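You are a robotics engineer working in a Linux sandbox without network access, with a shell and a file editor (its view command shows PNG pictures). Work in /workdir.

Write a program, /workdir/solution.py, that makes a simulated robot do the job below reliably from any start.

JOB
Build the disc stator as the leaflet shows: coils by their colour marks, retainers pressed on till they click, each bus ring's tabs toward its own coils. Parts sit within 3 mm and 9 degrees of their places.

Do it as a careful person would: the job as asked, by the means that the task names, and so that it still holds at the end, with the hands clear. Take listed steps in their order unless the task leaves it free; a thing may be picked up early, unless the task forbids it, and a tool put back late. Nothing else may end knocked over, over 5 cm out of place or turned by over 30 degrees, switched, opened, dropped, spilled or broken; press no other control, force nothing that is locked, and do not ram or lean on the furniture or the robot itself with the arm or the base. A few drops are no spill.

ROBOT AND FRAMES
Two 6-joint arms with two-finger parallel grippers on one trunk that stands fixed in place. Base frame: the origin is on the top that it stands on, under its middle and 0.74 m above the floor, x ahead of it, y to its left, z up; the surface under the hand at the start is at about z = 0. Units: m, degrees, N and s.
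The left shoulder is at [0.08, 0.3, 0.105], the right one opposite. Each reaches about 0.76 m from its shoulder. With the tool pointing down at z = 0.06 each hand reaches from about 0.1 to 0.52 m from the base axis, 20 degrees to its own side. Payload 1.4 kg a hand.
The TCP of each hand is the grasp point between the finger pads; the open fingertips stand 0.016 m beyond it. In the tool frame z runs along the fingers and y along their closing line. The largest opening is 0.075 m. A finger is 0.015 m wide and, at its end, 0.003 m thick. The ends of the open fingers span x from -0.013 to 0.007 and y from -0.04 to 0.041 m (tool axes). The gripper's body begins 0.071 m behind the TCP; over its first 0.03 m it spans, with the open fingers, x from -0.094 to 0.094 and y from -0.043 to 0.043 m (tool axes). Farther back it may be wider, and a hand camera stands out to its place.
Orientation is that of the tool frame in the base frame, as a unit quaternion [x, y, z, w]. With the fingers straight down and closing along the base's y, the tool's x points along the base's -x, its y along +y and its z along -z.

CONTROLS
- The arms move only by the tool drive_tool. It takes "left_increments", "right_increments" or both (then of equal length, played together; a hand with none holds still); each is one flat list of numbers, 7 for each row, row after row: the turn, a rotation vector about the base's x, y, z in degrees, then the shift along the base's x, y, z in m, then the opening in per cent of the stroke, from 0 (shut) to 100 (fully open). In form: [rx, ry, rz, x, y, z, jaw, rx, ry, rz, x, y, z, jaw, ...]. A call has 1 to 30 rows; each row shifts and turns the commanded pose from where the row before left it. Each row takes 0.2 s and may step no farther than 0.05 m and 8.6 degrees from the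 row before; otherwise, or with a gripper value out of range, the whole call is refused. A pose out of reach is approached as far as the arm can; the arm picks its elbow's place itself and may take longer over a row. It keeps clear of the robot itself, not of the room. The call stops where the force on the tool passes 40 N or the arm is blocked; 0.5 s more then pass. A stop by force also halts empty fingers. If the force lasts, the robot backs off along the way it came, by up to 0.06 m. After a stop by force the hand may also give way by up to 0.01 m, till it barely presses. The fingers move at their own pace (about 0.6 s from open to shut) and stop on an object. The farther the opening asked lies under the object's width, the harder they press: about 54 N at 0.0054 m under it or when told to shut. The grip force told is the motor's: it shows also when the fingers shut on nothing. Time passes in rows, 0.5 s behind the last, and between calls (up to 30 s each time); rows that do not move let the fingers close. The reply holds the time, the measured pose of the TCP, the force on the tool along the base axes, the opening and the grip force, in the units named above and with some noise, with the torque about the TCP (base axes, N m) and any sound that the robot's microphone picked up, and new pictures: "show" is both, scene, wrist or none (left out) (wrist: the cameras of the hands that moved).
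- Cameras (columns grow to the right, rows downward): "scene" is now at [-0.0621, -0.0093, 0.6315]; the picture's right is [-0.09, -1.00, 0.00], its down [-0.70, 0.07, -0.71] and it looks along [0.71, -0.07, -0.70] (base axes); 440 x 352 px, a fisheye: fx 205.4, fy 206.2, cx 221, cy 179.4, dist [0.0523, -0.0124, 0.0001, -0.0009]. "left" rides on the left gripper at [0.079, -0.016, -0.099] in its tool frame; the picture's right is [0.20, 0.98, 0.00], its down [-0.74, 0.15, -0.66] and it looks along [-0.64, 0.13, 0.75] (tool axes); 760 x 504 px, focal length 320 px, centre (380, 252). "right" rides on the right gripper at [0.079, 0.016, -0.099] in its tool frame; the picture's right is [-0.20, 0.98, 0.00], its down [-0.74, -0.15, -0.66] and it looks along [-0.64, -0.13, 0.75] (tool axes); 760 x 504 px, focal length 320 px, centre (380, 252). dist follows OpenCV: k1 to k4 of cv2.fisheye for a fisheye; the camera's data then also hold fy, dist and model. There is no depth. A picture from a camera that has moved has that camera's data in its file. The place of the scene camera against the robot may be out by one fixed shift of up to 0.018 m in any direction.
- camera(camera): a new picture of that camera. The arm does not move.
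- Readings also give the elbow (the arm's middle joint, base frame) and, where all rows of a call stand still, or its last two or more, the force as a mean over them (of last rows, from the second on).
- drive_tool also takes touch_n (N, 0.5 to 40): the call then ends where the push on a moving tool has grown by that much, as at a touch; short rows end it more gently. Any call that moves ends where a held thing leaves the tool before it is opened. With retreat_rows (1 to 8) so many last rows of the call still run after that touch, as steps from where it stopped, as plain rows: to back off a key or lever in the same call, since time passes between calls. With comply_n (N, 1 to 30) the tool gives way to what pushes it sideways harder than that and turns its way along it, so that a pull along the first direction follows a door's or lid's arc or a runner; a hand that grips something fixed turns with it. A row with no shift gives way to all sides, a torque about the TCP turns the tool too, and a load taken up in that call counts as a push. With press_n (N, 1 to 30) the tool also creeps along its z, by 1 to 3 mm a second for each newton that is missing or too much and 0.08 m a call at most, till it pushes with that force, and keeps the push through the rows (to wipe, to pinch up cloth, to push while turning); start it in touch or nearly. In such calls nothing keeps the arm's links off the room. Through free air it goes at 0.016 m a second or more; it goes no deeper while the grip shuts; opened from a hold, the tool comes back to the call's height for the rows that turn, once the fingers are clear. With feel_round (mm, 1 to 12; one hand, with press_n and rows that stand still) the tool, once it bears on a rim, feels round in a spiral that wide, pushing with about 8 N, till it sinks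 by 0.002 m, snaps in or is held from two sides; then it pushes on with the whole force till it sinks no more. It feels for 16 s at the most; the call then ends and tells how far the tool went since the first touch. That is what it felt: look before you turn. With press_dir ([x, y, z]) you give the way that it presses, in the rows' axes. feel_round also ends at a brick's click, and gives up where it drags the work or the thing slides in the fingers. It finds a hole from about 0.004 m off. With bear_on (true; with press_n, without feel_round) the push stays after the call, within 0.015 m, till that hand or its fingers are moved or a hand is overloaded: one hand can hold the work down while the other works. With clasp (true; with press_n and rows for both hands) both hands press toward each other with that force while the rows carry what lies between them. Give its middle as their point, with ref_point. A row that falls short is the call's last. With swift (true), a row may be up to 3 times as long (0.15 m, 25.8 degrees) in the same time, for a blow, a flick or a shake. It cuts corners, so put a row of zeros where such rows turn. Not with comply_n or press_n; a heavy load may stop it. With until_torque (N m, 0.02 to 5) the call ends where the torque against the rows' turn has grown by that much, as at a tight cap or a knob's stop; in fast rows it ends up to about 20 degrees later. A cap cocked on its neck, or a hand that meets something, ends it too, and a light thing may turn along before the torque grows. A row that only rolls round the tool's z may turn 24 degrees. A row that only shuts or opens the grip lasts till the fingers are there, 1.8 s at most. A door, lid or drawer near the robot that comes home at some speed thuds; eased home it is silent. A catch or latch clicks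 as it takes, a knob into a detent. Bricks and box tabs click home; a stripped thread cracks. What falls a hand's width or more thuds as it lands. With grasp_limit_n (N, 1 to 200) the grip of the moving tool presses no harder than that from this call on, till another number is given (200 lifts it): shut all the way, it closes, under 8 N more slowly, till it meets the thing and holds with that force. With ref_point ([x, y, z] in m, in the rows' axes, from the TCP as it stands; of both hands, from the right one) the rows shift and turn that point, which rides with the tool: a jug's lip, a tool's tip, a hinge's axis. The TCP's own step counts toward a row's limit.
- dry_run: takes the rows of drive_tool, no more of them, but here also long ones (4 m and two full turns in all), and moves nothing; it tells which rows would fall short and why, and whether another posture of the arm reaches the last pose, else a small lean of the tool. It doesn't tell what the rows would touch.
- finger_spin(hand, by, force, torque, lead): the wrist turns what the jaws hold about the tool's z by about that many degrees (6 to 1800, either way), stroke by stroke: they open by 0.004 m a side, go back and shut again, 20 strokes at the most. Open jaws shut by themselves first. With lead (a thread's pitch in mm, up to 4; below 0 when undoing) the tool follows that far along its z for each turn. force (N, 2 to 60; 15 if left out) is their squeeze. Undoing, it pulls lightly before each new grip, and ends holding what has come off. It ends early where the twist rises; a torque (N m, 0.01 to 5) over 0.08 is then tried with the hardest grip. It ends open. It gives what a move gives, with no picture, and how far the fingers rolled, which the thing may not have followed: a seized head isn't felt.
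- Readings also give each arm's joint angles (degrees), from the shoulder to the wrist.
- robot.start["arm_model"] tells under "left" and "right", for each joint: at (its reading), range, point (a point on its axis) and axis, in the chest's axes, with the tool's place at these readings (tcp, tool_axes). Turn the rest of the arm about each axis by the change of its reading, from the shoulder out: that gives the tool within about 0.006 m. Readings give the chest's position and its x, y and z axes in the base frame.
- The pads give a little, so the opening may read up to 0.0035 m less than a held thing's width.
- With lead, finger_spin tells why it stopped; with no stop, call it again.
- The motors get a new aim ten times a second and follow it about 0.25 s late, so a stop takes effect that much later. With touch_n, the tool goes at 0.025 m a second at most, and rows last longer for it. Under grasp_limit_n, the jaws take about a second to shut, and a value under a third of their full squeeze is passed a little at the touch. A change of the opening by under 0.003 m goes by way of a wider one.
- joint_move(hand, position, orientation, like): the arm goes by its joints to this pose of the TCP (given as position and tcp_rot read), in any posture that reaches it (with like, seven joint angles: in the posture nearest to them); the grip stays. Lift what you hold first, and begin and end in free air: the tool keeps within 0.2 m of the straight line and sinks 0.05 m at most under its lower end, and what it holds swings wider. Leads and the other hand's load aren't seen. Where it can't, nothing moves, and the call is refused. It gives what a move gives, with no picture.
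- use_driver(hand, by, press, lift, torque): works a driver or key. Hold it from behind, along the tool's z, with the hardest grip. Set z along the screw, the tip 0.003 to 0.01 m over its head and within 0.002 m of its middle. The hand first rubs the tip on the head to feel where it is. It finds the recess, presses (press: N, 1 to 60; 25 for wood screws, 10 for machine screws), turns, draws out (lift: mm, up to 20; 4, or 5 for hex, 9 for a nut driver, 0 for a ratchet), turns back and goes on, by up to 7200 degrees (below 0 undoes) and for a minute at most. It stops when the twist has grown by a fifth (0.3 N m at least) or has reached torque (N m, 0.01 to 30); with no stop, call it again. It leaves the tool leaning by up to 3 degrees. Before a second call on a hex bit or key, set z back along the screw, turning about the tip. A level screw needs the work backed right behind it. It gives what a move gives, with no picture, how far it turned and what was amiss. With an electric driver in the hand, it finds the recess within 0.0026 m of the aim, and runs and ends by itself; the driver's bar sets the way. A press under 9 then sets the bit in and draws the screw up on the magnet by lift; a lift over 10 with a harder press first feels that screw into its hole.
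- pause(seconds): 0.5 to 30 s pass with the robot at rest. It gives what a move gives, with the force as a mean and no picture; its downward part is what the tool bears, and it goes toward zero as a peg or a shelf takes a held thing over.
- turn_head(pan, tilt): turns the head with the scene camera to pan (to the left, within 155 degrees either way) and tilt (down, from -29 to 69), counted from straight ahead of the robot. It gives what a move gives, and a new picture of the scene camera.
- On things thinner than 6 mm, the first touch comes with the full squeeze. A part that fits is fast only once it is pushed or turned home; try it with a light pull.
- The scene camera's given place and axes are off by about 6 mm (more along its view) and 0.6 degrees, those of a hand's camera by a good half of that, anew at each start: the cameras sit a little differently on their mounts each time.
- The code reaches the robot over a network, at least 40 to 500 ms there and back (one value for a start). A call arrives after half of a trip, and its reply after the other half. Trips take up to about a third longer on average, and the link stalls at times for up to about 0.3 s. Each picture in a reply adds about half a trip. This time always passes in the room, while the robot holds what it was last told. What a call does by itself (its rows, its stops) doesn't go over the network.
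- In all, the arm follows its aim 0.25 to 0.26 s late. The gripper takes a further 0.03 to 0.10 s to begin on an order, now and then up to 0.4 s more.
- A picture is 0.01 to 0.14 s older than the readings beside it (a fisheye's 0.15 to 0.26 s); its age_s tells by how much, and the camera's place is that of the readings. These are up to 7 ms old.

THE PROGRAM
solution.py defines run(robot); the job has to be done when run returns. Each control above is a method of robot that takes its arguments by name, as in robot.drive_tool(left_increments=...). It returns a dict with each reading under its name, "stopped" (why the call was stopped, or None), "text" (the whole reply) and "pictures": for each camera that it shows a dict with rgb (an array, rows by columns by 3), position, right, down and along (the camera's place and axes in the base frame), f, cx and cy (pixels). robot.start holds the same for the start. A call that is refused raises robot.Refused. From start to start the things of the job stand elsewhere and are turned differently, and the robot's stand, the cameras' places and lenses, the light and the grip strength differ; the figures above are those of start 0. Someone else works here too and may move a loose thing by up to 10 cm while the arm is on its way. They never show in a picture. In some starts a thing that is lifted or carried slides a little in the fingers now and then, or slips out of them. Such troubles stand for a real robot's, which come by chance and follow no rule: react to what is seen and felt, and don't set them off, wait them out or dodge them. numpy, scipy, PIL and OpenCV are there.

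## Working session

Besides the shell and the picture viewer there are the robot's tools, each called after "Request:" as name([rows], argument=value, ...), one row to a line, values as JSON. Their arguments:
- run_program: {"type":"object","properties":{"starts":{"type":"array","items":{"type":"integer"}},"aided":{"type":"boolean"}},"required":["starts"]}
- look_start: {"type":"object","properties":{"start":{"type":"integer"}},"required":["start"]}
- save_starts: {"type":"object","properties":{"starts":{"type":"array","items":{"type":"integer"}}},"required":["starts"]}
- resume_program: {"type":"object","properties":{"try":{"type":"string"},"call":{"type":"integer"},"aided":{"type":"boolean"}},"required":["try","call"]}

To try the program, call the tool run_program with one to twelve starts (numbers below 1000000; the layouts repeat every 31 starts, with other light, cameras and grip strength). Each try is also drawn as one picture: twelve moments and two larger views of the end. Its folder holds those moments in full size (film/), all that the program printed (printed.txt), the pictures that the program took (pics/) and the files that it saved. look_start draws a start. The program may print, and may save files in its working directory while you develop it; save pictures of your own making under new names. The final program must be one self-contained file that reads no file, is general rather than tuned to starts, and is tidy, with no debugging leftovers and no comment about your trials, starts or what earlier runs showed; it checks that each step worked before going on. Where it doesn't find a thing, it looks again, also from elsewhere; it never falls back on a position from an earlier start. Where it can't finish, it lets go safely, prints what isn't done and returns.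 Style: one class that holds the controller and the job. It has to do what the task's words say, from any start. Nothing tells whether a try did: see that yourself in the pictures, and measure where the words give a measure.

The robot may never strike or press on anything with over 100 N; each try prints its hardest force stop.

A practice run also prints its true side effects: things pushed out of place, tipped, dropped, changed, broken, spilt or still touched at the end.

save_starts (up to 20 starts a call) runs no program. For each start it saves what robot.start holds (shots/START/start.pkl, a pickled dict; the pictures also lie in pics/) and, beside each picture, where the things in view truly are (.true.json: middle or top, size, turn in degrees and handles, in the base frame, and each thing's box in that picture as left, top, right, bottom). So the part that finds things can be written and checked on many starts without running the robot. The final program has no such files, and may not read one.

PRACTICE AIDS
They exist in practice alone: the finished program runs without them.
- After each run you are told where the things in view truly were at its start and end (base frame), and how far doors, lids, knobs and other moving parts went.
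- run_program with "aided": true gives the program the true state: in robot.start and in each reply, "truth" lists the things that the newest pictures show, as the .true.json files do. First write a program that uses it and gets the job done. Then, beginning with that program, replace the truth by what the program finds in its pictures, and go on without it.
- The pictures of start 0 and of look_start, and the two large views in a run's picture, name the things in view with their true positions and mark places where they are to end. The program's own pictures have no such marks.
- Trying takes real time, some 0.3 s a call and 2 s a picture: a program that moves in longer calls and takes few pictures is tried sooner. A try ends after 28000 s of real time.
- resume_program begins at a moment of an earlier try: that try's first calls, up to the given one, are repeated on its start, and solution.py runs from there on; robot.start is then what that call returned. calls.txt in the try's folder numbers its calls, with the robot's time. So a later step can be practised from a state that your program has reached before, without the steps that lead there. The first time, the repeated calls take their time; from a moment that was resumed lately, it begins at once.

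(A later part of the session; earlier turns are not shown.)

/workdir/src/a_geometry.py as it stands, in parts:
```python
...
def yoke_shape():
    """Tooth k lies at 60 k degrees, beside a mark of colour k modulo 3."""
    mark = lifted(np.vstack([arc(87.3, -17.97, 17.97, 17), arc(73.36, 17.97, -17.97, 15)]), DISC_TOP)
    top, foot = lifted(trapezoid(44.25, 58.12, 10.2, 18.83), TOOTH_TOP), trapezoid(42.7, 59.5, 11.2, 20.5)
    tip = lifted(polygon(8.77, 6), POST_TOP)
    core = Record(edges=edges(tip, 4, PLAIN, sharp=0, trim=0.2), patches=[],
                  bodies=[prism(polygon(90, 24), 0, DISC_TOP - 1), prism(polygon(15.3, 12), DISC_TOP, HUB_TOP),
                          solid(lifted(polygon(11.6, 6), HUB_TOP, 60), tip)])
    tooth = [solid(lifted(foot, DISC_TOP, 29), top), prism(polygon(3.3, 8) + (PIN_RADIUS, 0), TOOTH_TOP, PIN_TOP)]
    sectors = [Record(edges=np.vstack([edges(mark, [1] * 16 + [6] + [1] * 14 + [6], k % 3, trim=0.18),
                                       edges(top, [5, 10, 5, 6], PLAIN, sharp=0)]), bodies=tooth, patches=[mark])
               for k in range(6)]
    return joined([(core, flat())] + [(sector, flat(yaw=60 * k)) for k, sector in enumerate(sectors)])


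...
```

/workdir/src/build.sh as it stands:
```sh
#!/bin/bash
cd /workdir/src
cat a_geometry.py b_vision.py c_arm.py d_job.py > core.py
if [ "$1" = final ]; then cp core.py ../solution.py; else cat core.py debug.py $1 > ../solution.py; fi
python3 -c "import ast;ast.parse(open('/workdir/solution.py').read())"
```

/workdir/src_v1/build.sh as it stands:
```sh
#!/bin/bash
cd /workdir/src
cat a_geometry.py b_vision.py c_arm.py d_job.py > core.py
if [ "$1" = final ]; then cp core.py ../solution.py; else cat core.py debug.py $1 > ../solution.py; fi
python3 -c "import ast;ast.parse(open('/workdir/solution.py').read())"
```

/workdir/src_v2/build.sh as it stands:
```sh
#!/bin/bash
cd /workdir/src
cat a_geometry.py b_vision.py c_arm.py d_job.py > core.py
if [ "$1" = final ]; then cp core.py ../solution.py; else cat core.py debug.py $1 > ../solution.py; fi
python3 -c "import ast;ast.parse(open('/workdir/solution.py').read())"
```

View /workdir/view/a.png

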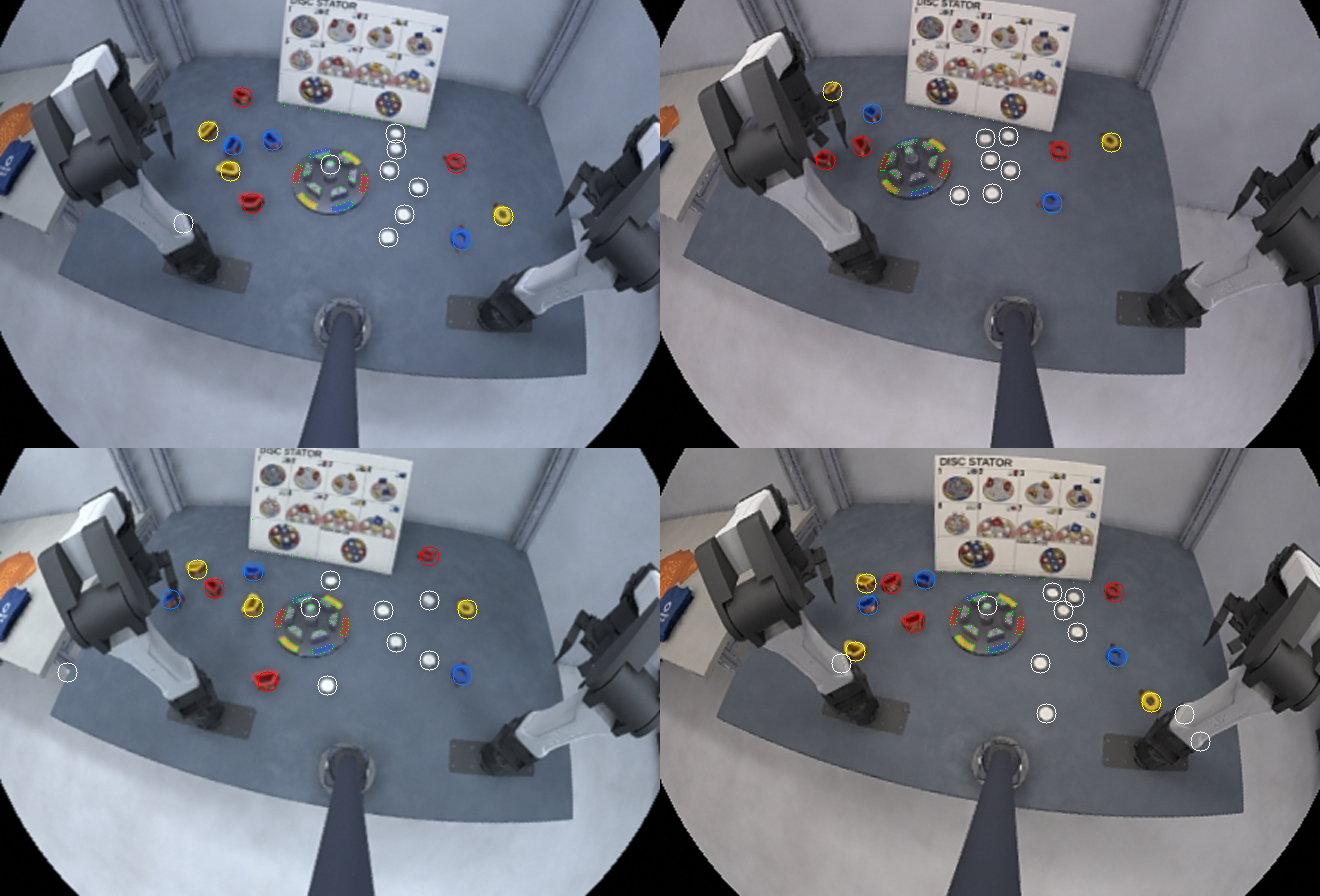

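```bash
cd /workdir/src; sed -i 's/core = Record(edges=edges(tip, 4, PLAIN, sharp=0, trim=0.2), patches=\[\],/core = Record(edges=edges(tip, 4, PLAIN, sharp=0, trim=0.2), patches=[tip],/' a_geometry.py; ./build.sh
```

```text
(no output)
```

Request:
run_program(starts=[2,13,14,12])

```text
start 2: the program ran to its end; ended at 977 s after 545 calls; force stops 0; side effects: none; picture: runs/017_start2/film.png
truly, at the start (base frame, m): red coil middle [0.209, 0.225, 0.016], turned 170.0 degrees; yellow coil middle [0.176, 0.377, 0.016], turned 111.0 degrees; blue coil middle [0.446, 0.257, 0.016], turned -175.0 degrees; red coil middle [0.37, 0.395, 0.016], turned 55.0 degrees; yellow coil middle [0.42, 0.476, 0.016], turned 112.0 degrees; red bus ring middle [0.368, -0.269, 0.004], turned 150.0 degrees; yellow bus ring middle [0.286, -0.351, 0.004], turned 84.0 degrees; blue bus ring middle [0.13, -0.204, 0.004], turned 60.0 degrees; coil retainer middle [0.199, -0.105, 0.006], turned -12.0 degrees; coil retainer middle [0.19, -0.02, 0.006], turned 30.0 degrees; coil retainer middle [0.313, -0.062, 0.006], turned 171.0 degrees; coil retainer middle [0.224, -0.232, 0.006], turned -108.0 degrees; coil retainer middle [0.32, -0.119, 0.006], turned -33.0 degrees; coil retainer middle [0.375, -0.187, 0.006], turned 155.0 degrees; stator yoke middle [0.32, 0.08, 0.034], turned -90.0 degrees; leaflet middle [0.634, 0.094, 0.133], turned -83.0 degrees
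truly, at the end (base frame, m): red coil middle [0.32, 0.131, 0.026], turned 90.0 degrees; yellow coil middle [0.364, 0.055, 0.026], turned -30.0 degrees; blue coil middle [0.276, 0.055, 0.026], turned -150.0 degrees; blue coil middle [0.364, 0.106, 0.026], turned 29.0 degrees; red coil middle [0.32, 0.029, 0.026], turned -90.0 degrees; yellow coil middle [0.277, 0.106, 0.026], turned 150.0 degrees; red bus ring middle [0.32, 0.08, 0.041], turned -90.0 degrees; yellow bus ring middle [0.32, 0.08, 0.049], turned 150.0 degrees; blue bus ring middle [0.32, 0.08, 0.057], turned -150.0 degrees; coil retainer middle [0.276, 0.055, 0.04], turned -12.0 degrees; coil retainer middle [0.32, 0.131, 0.04], turned 31.0 degrees; coil retainer middle [0.364, 0.106, 0.04], turned -27.0 degrees; coil retainer middle [0.32, 0.029, 0.04], turned -48.0 degrees; coil retainer middle [0.276, 0.106, 0.04], turned -96.0 degrees; coil retainer middle [0.364, 0.055, 0.04], turned 82.0 degrees; stator yoke middle [0.32, 0.08, 0.034], turned -90.0 degrees
#279 Planning afresh for a retainer: it is no longer as it lay.
#300 Planning afresh for a retainer: it is no longer as it lay.
#488 Planning afresh for a blue bus ring: the fingers do not get around it.
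#545 The stator is built.
#545 cpu 83 real 1247

start 13: the program ran to its end; ended at 638 s after 407 calls; force stops 0; side effects: bus ring blue is still touched; picture: runs/017_start13/film.png
truly, at the start (base frame, m): red coil middle [0.359, 0.441, 0.016], turned 136.0 degrees; yellow coil middle [0.139, 0.447, 0.016], turned 30.0 degrees; blue coil middle [0.374, 0.669, 0.016], turned -99.0 degrees; blue coil middle [0.473, 0.46, 0.016], turned 151.0 degrees; red coil middle [0.303, 0.532, 0.016], turned 176.0 degrees; yellow coil middle [0.562, 0.652, 0.016], turned -89.0 degrees; red bus ring middle [0.424, -0.06, 0.004], turned -139.0 degrees; yellow bus ring middle [0.479, -0.194, 0.004], turned 42.0 degrees; blue bus ring middle [0.276, -0.047, 0.004], turned 117.0 degrees; coil retainer middle [0.256, 0.154, 0.006], turned -117.0 degrees; coil retainer middle [0.272, 0.082, 0.006], turned 143.0 degrees; coil retainer middle [0.362, 0.101, 0.006], turned -160.0 degrees; coil retainer middle [0.339, 0.051, 0.006], turned 79.0 degrees; coil retainer middle [0.425, 0.126, 0.006], turned -151.0 degrees; coil retainer middle [0.443, 0.069, 0.006], turned -154.0 degrees; stator yoke middle [0.32, 0.28, 0.034], turned -90.0 degrees
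truly, at the end (base frame, m): red coil middle [0.32, 0.331, 0.026], turned 90.0 degrees; yellow coil middle [0.365, 0.255, 0.026], turned -30.0 degrees; blue coil middle [0.277, 0.254, 0.026], turned -150.0 degrees; blue coil middle [0.364, 0.305, 0.026], turned 30.0 degrees; red coil middle [0.321, 0.229, 0.026], turned -90.0 degrees; yellow coil middle [0.276, 0.305, 0.026], turned 150.0 degrees; yellow bus ring middle [0.32, 0.28, 0.049], turned 150.0 degrees; blue bus ring middle [0.23, 0.437, 0.118], turned -142.0 degrees; coil retainer middle [0.32, 0.331, 0.04], turned 61.0 degrees; coil retainer middle [0.276, 0.306, 0.04], turned -156.0 degrees; coil retainer middle [0.276, 0.255, 0.04], turned -36.0 degrees; coil retainer middle [0.32, 0.229, 0.04], turned 79.0 degrees; coil retainer middle [0.364, 0.255, 0.04], turned -93.0 degrees; coil retainer middle [0.364, 0.306, 0.04], turned -128.0 degrees; stator yoke middle [0.32, 0.28, 0.034], turned -90.0 degrees
g afresh for a blue bus ring: there is no free place for it.
#406 Planning afresh for a blue bus ring: there is no free place for it.
#406 Planning afresh for a blue bus ring: there is no free place for it.
#406 Planning afresh for a blue bus ring: there is no free place for it.
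#406 Planning afresh for a blue bus ring: there is no free place for it.
#406 Planning afresh for a blue bus ring: there is no free place for it.
#406 Planning afresh for a blue bus ring: there is no free place for it.
#406 Planning afresh for a blue bus ring: there is no free place for it.
#406 Planning afresh for a blue bus ring: there is no free place for it.
#406 Planning afresh for a blue bus ring: there is no free place for it.
#406 Planning afresh for a blue bus ring: there is no free place for it.
#406 Planning afresh for a blue bus ring: there is no free place for it.
#406 Planning afresh for a blue bus ring: there is no free place for it.
#406 Planning afresh for a blue bus ring: there is no free place for it.
#406 Planning afresh for a blue bus ring: there is no free place for it.
#406 Planning afresh for a blue bus ring: there is no free place for it.
#406 Planning afresh for a blue bus ring: there is no free place for it.
#406 Planning afresh for a blue bus ring: there is no free place for it.
#406 Planning afresh for a blue bus ring: there is no free place for it.
#406 Planning afresh for a blue bus ring: there is no free place for it.
#406 Planning afresh for a blue bus ring: there is no free place for it.
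#406 Planning afresh for a blue bus ring: there is no free place for it.
#406 Planning afresh for a blue bus ring: there is no free place for it.
#406 Planning afresh for a blue bus ring: there is no free place for it.
#406 Planning afresh for a blue bus ring: there is no free place for it.
#406 Planning afresh for a blue bus ring: there is no free place for it.
#406 Planning afresh for a blue bus ring: there is no free place for it.
#406 Planning afresh for a blue bus ring: there is no free place for it.
#406 Planning afresh for a blue bus ring: there is no free place for it.
#406 Planning afresh for a blue bus ring: there is no free place for it.
#406 Planning afresh for a blue bus ring: there is no free place for it.
#406 Planning afresh for a blue bus ring: there is no free place for it.
#406 Planning afresh for a blue bus ring: there is no free place for it.
#406 Stopped: a blue bus ring could not be fitted.
#407 Not fitted: blue bus ring
#407 cpu 52 real 825

start 14: the program ran to its end; ended at 774 s after 432 calls; force stops 0; side effects: none; picture: runs/017_start14/film.png
truly, at the start (base frame, m): red coil middle [0.298, 0.229, 0.016], turned -46.0 degrees; yellow coil middle [0.522, 0.117, 0.016], turned -11.0 degrees; blue coil middle [0.188, 0.266, 0.016], turned 33.0 degrees; blue coil middle [0.442, 0.254, 0.016], turned 105.0 degrees; red coil middle [0.42, 0.315, 0.016], turned 79.0 degrees; yellow coil middle [0.33, 0.442, 0.016], turned -110.0 degrees; red bus ring middle [0.433, -0.249, 0.004], turned 158.0 degrees; yellow bus ring middle [0.442, -0.332, 0.004], turned 20.0 degrees; blue bus ring middle [0.337, -0.215, 0.004], turned -120.0 degrees; coil retainer middle [0.162, 0.006, 0.006], turned -64.0 degrees; coil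 retainer middle [0.262, -0.133, 0.006], turned 169.0 degrees; coil retainer middle [0.353, -0.047, 0.006], turned -15.0 degrees; coil retainer middle [0.408, -0.128, 0.006], turned 35.0 degrees; coil retainer middle [0.419, -0.066, 0.006], turned 59.0 degrees; coil retainer middle [0.483, -0.124, 0.006], turned -107.0 degrees; stator yoke middle [0.32, 0.08, 0.034], turned -90.0 degrees
truly, at the end (base frame, m): red coil middle [0.321, 0.029, 0.026], turned -90.0 degrees; yellow coil middle [0.364, 0.055, 0.026], turned -30.0 degrees; blue coil middle [0.276, 0.054, 0.026], turned -150.0 degrees; blue coil middle [0.365, 0.106, 0.026], turned 30.0 degrees; red coil middle [0.32, 0.131, 0.026], turned 90.0 degrees; yellow coil middle [0.276, 0.106, 0.026], turned 150.0 degrees; red bus ring middle [0.32, 0.08, 0.041], turned 90.0 degrees; yellow bus ring middle [0.32, 0.08, 0.049], turned -30.0 degrees; blue bus ring middle [0.32, 0.08, 0.057], turned -150.0 degrees; coil retainer middle [0.32, 0.131, 0.04], turned -76.0 degrees; coil retainer middle [0.276, 0.055, 0.04], turned 157.0 degrees; coil retainer middle [0.276, 0.106, 0.04], turned -102.0 degrees; coil retainer middle [0.32, 0.029, 0.04], turned 82.0 degrees; coil retainer middle [0.364, 0.055, 0.04], turned 89.0 degrees; coil retainer middle [0.364, 0.106, 0.04], turned -4.0 degrees; stator yoke middle [0.32, 0.08, 0.034], turned -90.0 degrees
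#58 Planning afresh for a red coil: it slipped out of the fingers.
#106 Planning afresh for a yellow coil: it slipped out of the fingers.
#304 Planning afresh for a retainer: it slipped out of the fingers.
#432 The stator is built.
#432 cpu 48 real 979

start 12: the program ran to its end; ended at 1011 s after 522 calls; force stops 0; side effects: none; picture: runs/017_start12/film.png
truly, at the start (base frame, m): red coil middle [0.154, 0.195, 0.016], turned 20.0 degrees; yellow coil middle [0.342, 0.285, 0.016], turned 85.0 degrees; blue coil middle [0.334, 0.519, 0.016], turned -140.0 degrees; blue coil middle [0.449, 0.322, 0.016], turned 0.0 degrees; red coil middle [0.385, 0.414, 0.016], turned 145.0 degrees; yellow coil middle [0.446, 0.502, 0.016], turned 6.0 degrees; red bus ring middle [0.616, -0.147, 0.004], turned 116.0 degrees; yellow bus ring middle [0.436, -0.247, 0.004], turned -173.0 degrees; blue bus ring middle [0.245, -0.223, 0.004], turned -18.0 degrees; coil retainer middle [0.169, 0.066, 0.006], turned 67.0 degrees; coil retainer middle [0.264, -0.147, 0.006], turned -153.0 degrees; coil retainer middle [0.455, 0.108, 0.006], turned -43.0 degrees; coil retainer middle [0.299, -0.068, 0.006], turned 88.0 degrees; coil retainer middle [0.383, -0.033, 0.006], turned 49.0 degrees; coil retainer middle [0.438, -0.147, 0.006], turned 5.0 degrees; stator yoke middle [0.32, 0.13, 0.034], turned -90.0 degrees
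truly, at the end (base frame, m): red coil middle [0.321, 0.079, 0.026], turned -90.0 degrees; yellow coil middle [0.276, 0.156, 0.026], turned 150.0 degrees; blue coil middle [0.365, 0.156, 0.026], turned 30.0 degrees; blue coil middle [0.276, 0.104, 0.026], turned -150.0 degrees; red coil middle [0.32, 0.181, 0.026], turned 90.0 degrees; yellow coil middle [0.364, 0.104, 0.026], turned -30.0 degrees; red bus ring middle [0.616, -0.147, 0.004], turned 116.0 degrees; yellow bus ring middle [0.436, -0.247, 0.004], turned -173.0 degrees; blue bus ring middle [0.245, -0.223, 0.004], turned -18.0 degrees; coil retainer middle [0.276, 0.155, 0.042], turned 37.0 degrees; coil retainer middle [0.32, 0.079, 0.04], turned -154.0 degrees; coil retainer middle [0.276, 0.104, 0.04], turned -87.0 degrees; coil retainer middle [0.32, 0.181, 0.04], turned -50.0 degrees; coil retainer middle [0.364, 0.104, 0.04], turned 169.0 degrees; coil retainer middle [0.364, 0.155, 0.04], turned -43.0 degrees; stator yoke middle [0.32, 0.13, 0.034], turned -90.0 degrees
 it lies.
#461 Planning afresh for a red bus ring: no hand can grip it where it lies.
#463 Planning afresh for a red bus ring: no hand can grip it where it lies.
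#465 Planning afresh for a red bus ring: no hand can grip it where it lies.
#467 Planning afresh for a red bus ring: no hand can grip it where it lies.
#469 Planning afresh for a red bus ring: no hand can grip it where it lies.
#471 Planning afresh for a red bus ring: no hand can grip it where it lies.
#473 Planning afresh for a red bus ring: no hand can grip it where it lies.
#475 Planning afresh for a red bus ring: no hand can grip it where it lies.
#477 Planning afresh for a red bus ring: no hand can grip it where it lies.
#479 Planning afresh for a red bus ring: no hand can grip it where it lies.
#481 Planning afresh for a red bus ring: no hand can grip it where it lies.
#483 Planning afresh for a red bus ring: no hand can grip it where it lies.
#485 Planning afresh for a red bus ring: no hand can grip it where it lies.
#487 Planning afresh for a red bus ring: no hand can grip it where it lies.
#489 Planning afresh for a red bus ring: no hand can grip it where it lies.
#491 Planning afresh for a red bus ring: no hand can grip it where it lies.
#493 Planning afresh for a red bus ring: no hand can grip it where it lies.
#495 Planning afresh for a red bus ring: no hand can grip it where it lies.
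#497 Planning afresh for a red bus ring: no hand can grip it where it lies.
#499 Planning afresh for a red bus ring: no hand can grip it where it lies.
#501 Planning afresh for a red bus ring: no hand can grip it where it lies.
#503 Planning afresh for a red bus ring: no hand can grip it where it lies.
#505 Planning afresh for a red bus ring: no hand can grip it where it lies.
#507 Planning afresh for a red bus ring: no hand can grip it where it lies.
#509 Planning afresh for a red bus ring: no hand can grip it where it lies.
#511 Planning afresh for a red bus ring: no hand can grip it where it lies.
#513 Planning afresh for a red bus ring: no hand can grip it where it lies.
#515 Planning afresh for a red bus ring: no hand can grip it where it lies.
#517 Planning afresh for a red bus ring: no hand can grip it where it lies.
#519 Planning afresh for a red bus ring: no hand can grip it where it lies.
#521 Planning afresh for a red bus ring: no hand can grip it where it lies.
#521 Stopped: a red bus ring could not be fitted.
#522 Not fitted: red bus ring, yellow bus ring, blue bus ring
#522 cpu 86 real 1367
```

```bash
cd /workdir/runs; grep -n "Fitted a yellow bus" 017_start13/dbg.txt; awk '/Fitted a yellow bus/{f=1} f' 017_start13/dbg.txt | uniq | cut -c1-200 | head -50; echo ======; awk '/^survey/{f=1} /choose/{f=0} f' 017_start12/dbg.txt | cut -c1-220 | head -50;  awk '/Fitted a retainer/{n++} n>=5' 017_start12/dbg.txt | cut -c1-200 | head -80
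```

```text
335:Fitted a yellow bus ring.
Fitted a yellow bus ring.
#396 t=618.6 choose left blue bus ring [271.1 -45.4  13.2 117.6   1.8] pitch 2 w 0.044 cost 4.3 cpu 0.3
  #398 refind [270.8 -49.4  11.4 118.2   1.6] tool [270.  -43.4  60.1 117.5 179.9] cpu 0.1
  #401 refind [270.3 -48.1  11.3 118.    1.8] tool [269.4 -48.1  28.1 118.4 177.9] cpu 0.1
  #403 refind [269.6 -48.3  11.3 117.9   1.7] tool [268.7 -47.3  23.6 118.4 178. ] cpu 0.1
  #406 held [ 0.06  0.04  0.44  0.2   0.06 -0.4 ] 0.95 124 w 0.0423 
#406 set down
Planning afresh for a blue bus ring: there is no free place for it.
#406 set down
Planning afresh for a blue bus ring: there is no free place for it.
#406 set down
Planning afresh for a blue bus ring: there is no free place for it.
#406 set down
Planning afresh for a blue bus ring: there is no free place for it.
#406 set down
Planning afresh for a blue bus ring: there is no free place for it.
#406 set down
Planning afresh for a blue bus ring: there is no free place for it.
#406 set down
Planning afresh for a blue bus ring: there is no free place for it.
#406 set down
Planning afresh for a blue bus ring: there is no free place for it.
#406 set down
Planning afresh for a blue bus ring: there is no free place for it.
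#406 set down
Planning afresh for a blue bus ring: there is no free place for it.
#406 set down
Planning afresh for a blue bus ring: there is no free place for it.
#406 set down
Planning afresh for a blue bus ring: there is no free place for it.
#406 set down
Planning afresh for a blue bus ring: there is no free place for it.
#406 set down
Planning afresh for a blue bus ring: there is no free place for it.
#406 set down
Planning afresh for a blue bus ring: there is no free place for it.
#406 set down
Planning afresh for a blue bus ring: there is no free place for it.
#406 set down
Planning afresh for a blue bus ring: there is no free place for it.
#406 set down
Planning afresh for a blue bus ring: there is no free place for it.
#406 set down
Planning afresh for a blue bus ring: there is no free place for it.
#406 set down
Planning afresh for a blue bus ring: there is no free place for it.
#406 set down
Planning afresh for a blue bus ring: there is no free place for it.
#406 set down
Planning afresh for a blue bus ring: there is no free place for it.
======
survey
  #30 look [336.  528.8  12.    0.    0. ] 0 None
    #32 notice cpu 1.3 +red coil[386.4 416.3  12.8 144.8   1.4] +yellow coil[446.4 503.7  13.2   5.9   0.6] +blue coil[ 335.   520.1   14.9 -140.     0.5] +unknown thing[201.6 775.6  16.    0.    0. ]
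  #32 look [462.9 320.9  12.    0.    0. ] 0 None
    #34 notice cpu 0.3 +blue coil[453.6 323.5  12.9   0.1   0.6]
  #34 look [346.3 282.3  12.    0.    0. ] 0 None
    #36 notice cpu 0.7 +yellow coil[345.7 284.7  13.   84.7   0.2] +retainer[458.3 109.8   4.8   6.6   0.3]
  #36 look [159.7 191.3  12.    0.    0. ] 0 None
    #38 notice cpu 0.9 +red coil[160.  193.1  14.1  20.5   0.8] +unknown thing[182.   71.2  16.    0.    0. ]
  #38 look [172.9  63.8  12.    0.    0. ] 0 None
    #40 notice cpu 0.2 -unknown thing[182.   71.2  16.    0.    0. ] +retainer[174.6  63.2   9.   -1.2   0.8] +retainer[307.4 -73.6   7.5   2.4   0.8] +retainer[ 272.9 -154.6    7.5    0.1    1.5]
  #40 look [389.  -35.5  12.    0.    0. ] 0 None
    #43 notice cpu 0.4 +red bus ring[ 617.3 -154.5    3.3  114.6    0.4] +retainer[ 439.9 -150.2    4.6   -1.6    0.4] +retainer[387.1 -34.9   4.3  -1.9   0.3]
  #43 look [ 243.8 -230.5   12.     0.     0. ] 0 None
    #45 notice cpu 0.5 +yellow bus ring[ 436.6 -253.4    2.2    6.     0.4] +blue bus ring[ 246.  -225.9    3.   160.2    0.2]
leaflet [537.2 166.8   0.   -6.2   0. ] 
    unknown thing[201.6 775.6  16.    0.    0. ] 
    blue coil[ 336.6  517.    16.7 -139.7    0.5] 
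    red coil[388.7 414.   14.4 144.6   0.3] 
    yellow coil[449.3 502.2  14.6   6.2   0.8] 
    blue coil[453.4 322.1  12.4  -0.5   0.3] 
    yellow coil[346.  283.5  13.3  84.6   0.6] 
    red coil[160.  193.1  14.1  20.5   0.8] 
    retainer[174.6  63.2   9.   -1.2   0.8] 
    retainer[462.2 105.5   3.3   6.3   0.6] 
    red bus ring[ 617.3 -154.5    3.3  114.6    0.4] 
    retainer[387.1 -34.9   4.3  -1.9   0.3] 
    retainer[304.  -70.8   1.    2.4   0.6] 
    retainer[ 267.7 -149.     2.3    0.2    0.5] 
    retainer[ 442.6 -151.8    0.8   -1.6    0.7] 
    yellow bus ring[ 436.6 -253.4    2.2    6.     0.4] 
    blue bus ring[ 246.  -225.9    3.   160.2    0.2]
survey
  #239 look [163.7 391.3  12.    0.    0. ] 0 None
  #241 look [462.7 106.9  12.    0.    0. ] 0 None
    #243 notice cpu 0.2 +retainer[462.1 107.8   6.1  -0.    0.9]
leaflet [536.6 166.9   0.   -6.2   0. ] 
    unknown thing[201.6 775.6  16.    0.    0. ] 
    red bus ring[ 617.3 -154.5    3.3  114.6    0.4] 
    retainer[ 267.7 -149.     2.3    0.2    0.5] 
    yellow bus ring[ 436.6 -253.4    2.2    6.     0.4] 
    blue bus ring[ 246.  -225.9    3.   160.2    0.2] 
    retainer[ 446.6 -149.     5.3   -0.7    0.6] 
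    retainer[390.7 -34.    5.7  -0.3   0.2] 
    retainer[462.1 107.8   6.1  -0.    0.9]
Fitted a retainer.
#411 t=776.4 choose right retainer [ 443.  -148.5    1.     0.5    0.8] pitch 23 w 0.028 cost 7.0 cpu 0.8
  #413 refind [ 437.7 -148.5    2.7    0.9    0.7] tool [ 441.7 -151.    63.6  -89.8  156.6] cpu 0.1
  #416 refind [ 438.5 -148.7    2.3    1.2    0.6] tool [ 439.5 -151.7   18.8  -89.2  156.1] cpu 0.1
  #419 held [ 0.32  0.75  0.98 -0.17 -0.14  0.03] 0.94 80 w 0.0271 
#419 insert right seat [  25.6  -44.3   40.2 -135.     0. ] held [ -0.3  -3.1  15.4 -90.  156. ]
  #421 held [ 0.01  0.07 -0.06 -0.    0.05  0.02] 0.93 78 w 0.027 
     #421 yoke [325.2 129.4   0.5  88.3   0.6] 0.66 288 ERR [-0.54 -1.28 21.63  1.22  0.43  0.64]  cpu 0.0
  #423 held [ 0.02  0.08 -0.05  0.03 -0.04  0.02] 0.93 77 w 0.027 
     #423 yoke [324.9 129.7   0.9  88.2   0.6] 0.64 276 ERR [-0.65 -1.15 21.31  1.31 -0.01  0.79]  cpu 0.3
  #425 held [ 0.08 -0.22  0.08  0.08 -0.03  0.02] 0.73 62 w 0.027 
     #425 yoke [325.1 130.2   2.   88.1   0.5] 0.67 297 ERR [-0.17 -3.3   6.31 -0.86 -0.4   0.31]  cpu 0.3
  #427 held [-0.01  0.09  0.03 -0.01  0.16  0.01] 0.89 76 w 0.0271 
     #427 yoke [325.5 130.    1.4  88.    0.6] 0.67 287 ERR [-0.96  0.83 11.08  0.12  0.08  0.03]  cpu 0.3
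  #429 held [-0.04 -0.02 -0.01  0.05 -0.05  0.02] 0.84 71 w 0.0271 
     #429 yoke [325.6 129.9   1.8  88.1   0.4] 0.66 286 ERR [ 0.4  -0.62  7.36 -0.38  0.02 -0.1 ]  cpu 0.0
  #430 {'touch_n': 6} F [-1.6, -1.3, -1.3] z 0.0659 w 0.0271 stopped in row 4 (right hand): TOUCH
  #431 held [-0.02  0.02 -0.   -0.05  0.13  0.02] 0.93 80 w 0.0271 
     #431 yoke [325.2 130.2   0.9  88.3   0.1] 0.65 281 ERR [-0.05  1.86  8.34 -0.06  0.46 -0.24]  cpu 0.0
  #433 held [ 0.01 -0.01 -0.03 -0.   -0.12  0.01] 0.87 75 w 0.0271 
     #433 yoke [325.1 130.3   1.2  88.2   0.3] 0.63 266 ERR [-0.13  2.57 13.47  0.47  0.39 -0.18]  cpu 0.2
  #435 held [-0.04 -0.02  0.02  0.09 -0.19  0.03] 0.75 64 w 0.0271 
     #435 yoke [324.8 130.3   2.1  88.1   0.6] 0.67 294 ERR [ 1.11 -3.16  6.56 -0.77 -0.38 -0.05]  cpu 0.0
  #437 held [ 0.07  0.12 -0.02 -0.02  0.11  0.01] 0.90 76 w 0.0271 
     #437 yoke [324.4 130.4   2.1  88.2   0.5] 0.65 283 ERR [ 0.57  0.24  8.67 -0.03  0.01 -0.07]  cpu 0.0
  #438 {'touch_n': 6} F [-3.0, -1.8, -2.9] z 0.0569 w 0.027 heard: snap | stopped in row 9 (right hand): TOUCH
     #441 yoke [324.4 130.4   2.1  88.2   0.5] 0.60 258  NOT SEEN cpu 0.3
  #441 CHECK True 0.99 70 [-0.17  0.28 -0.63  0.16 -0.22 -0.02]
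Fitted a retainer.
#441 look [ 616.2 -154.5   -0.4  114.4    0.6] 80 red bus ring
Planning afresh for a red bus ring: no hand can grip it where it lies.
#443 look [ 618.2 -154.4    0.4  114.8    0.9] -80 red bus ring
Planning afresh for a red bus ring: no hand can grip it where it lies.
#445 look [ 618.7 -152.4    3.5  114.8    0.6] 0 red bus ring
  #447 notice cpu 0.5 +unknown thing[572.9 -53.2  16.    0.    0. ]
Planning afresh for a red bus ring: no hand can grip it where it lies.
#447 look [ 618.9 -153.5    2.   115.1    0.2] 80 red bus ring
Planning afresh for a red bus ring: no hand can grip it where it lies.
#449 look [ 618.8 -153.9    0.   114.7    0.7] -80 red bus ring
Planning afresh for a red bus ring: no hand can grip it where it lies.
#451 look [ 619.  -152.5    3.1  114.8    0.6] 0 red bus ring
Planning afresh for a red bus ring: no hand can grip it where it lies.
#453 look [ 618.6 -153.5    1.9  114.7    0.2] 80 red bus ring
Planning afresh for a red bus ring: no hand can grip it where it lies.
#455 look [ 618.2 -153.6    0.2  114.7    0.7] -80 red bus ring
Planning afresh for a red bus ring: no hand can grip it where it lies.
#457 look [ 619.  -153.4    3.5  114.9    0.5] 0 red bus ring
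Planning afresh for a red bus ring: no hand can grip it where it lies.
#459 look [ 618.5 -153.5    1.9  115.1    0.2] 80 red bus ring
Planning afresh for a red bus ring: no hand can grip it where it lies.
#461 look [ 618.7 -153.9   -0.1  114.5    0.9] -80 red bus ring
Planning afresh for a red bus ring: no hand can grip it where it lies.
#463 look [ 618.9 -153.     3.6  114.8    0.6] 0 red bus ring
Planning afresh for a red bus ring: no hand can grip it where it lies.
#465 look [ 618.8 -153.4    2.   115.1    0.3] 80 red bus ring
Planning afresh for a red bus ring: no hand can grip it where it lies.
#467 look [ 618.7 -153.5    0.2  114.9    0.8] -80 red bus ring
Planning afresh for a red bus ring: no hand can grip it where it lies.
#469 look [ 618.6 -152.5    3.6  114.6    0.4] 0 red bus ring
Planning afresh for a red bus ring: no hand can grip it where it lies.
#471 look [ 618.7 -153.6    1.9  115.     0.2] 80 red bus ring
Planning afresh for a red bus ring: no hand can grip it where it lies.
#473 look [ 618.5 -154.     0.1  114.7    0.7] -80 red bus ring
Planning afresh for a red bus ring: no hand can grip it where it lies.
#475 look [ 620.  -153.4    2.6  114.4    0.8] 0 red bus ring
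Planning afresh for a red bus ring: no hand can grip it where it lies.
#477 look [ 618.8 -153.8    1.5  115.     0.2] 80 red bus ring
Planning afresh for a red bus ring: no hand can grip it where it lies.
#479 look [ 618.6 -153.8   -0.   114.4    0.8] -80 red bus ring
Planning afresh for a red bus ring: no hand can grip it where it lies.
#481 look [ 619.7 -153.7    2.8  114.6    0.9] 0 red bus ring
Planning afresh for a red bus ring: no hand can grip it where it lies.
#483 look [ 619.2 -152.8    1.4  114.6    0.2] 80 red bus ring
Planning afresh for a red bus ring: no hand can grip it where it lies.
#485 look [ 619.  -153.5   -0.3  115.     0.7] -80 red bus ring
Planning afresh for a red bus ring: no hand can grip it where it lies.
#487 look [ 618.6 -152.9    3.7  115.     0.6] 0 red bus ring
Planning afresh for a red bus ring: no hand can grip it where it lies.
#489 look [ 618.2 -151.5    1.9  115.     0.3] 80 red bus ring
Planning afresh for a red bus ring: no hand can grip it where it lies.
```

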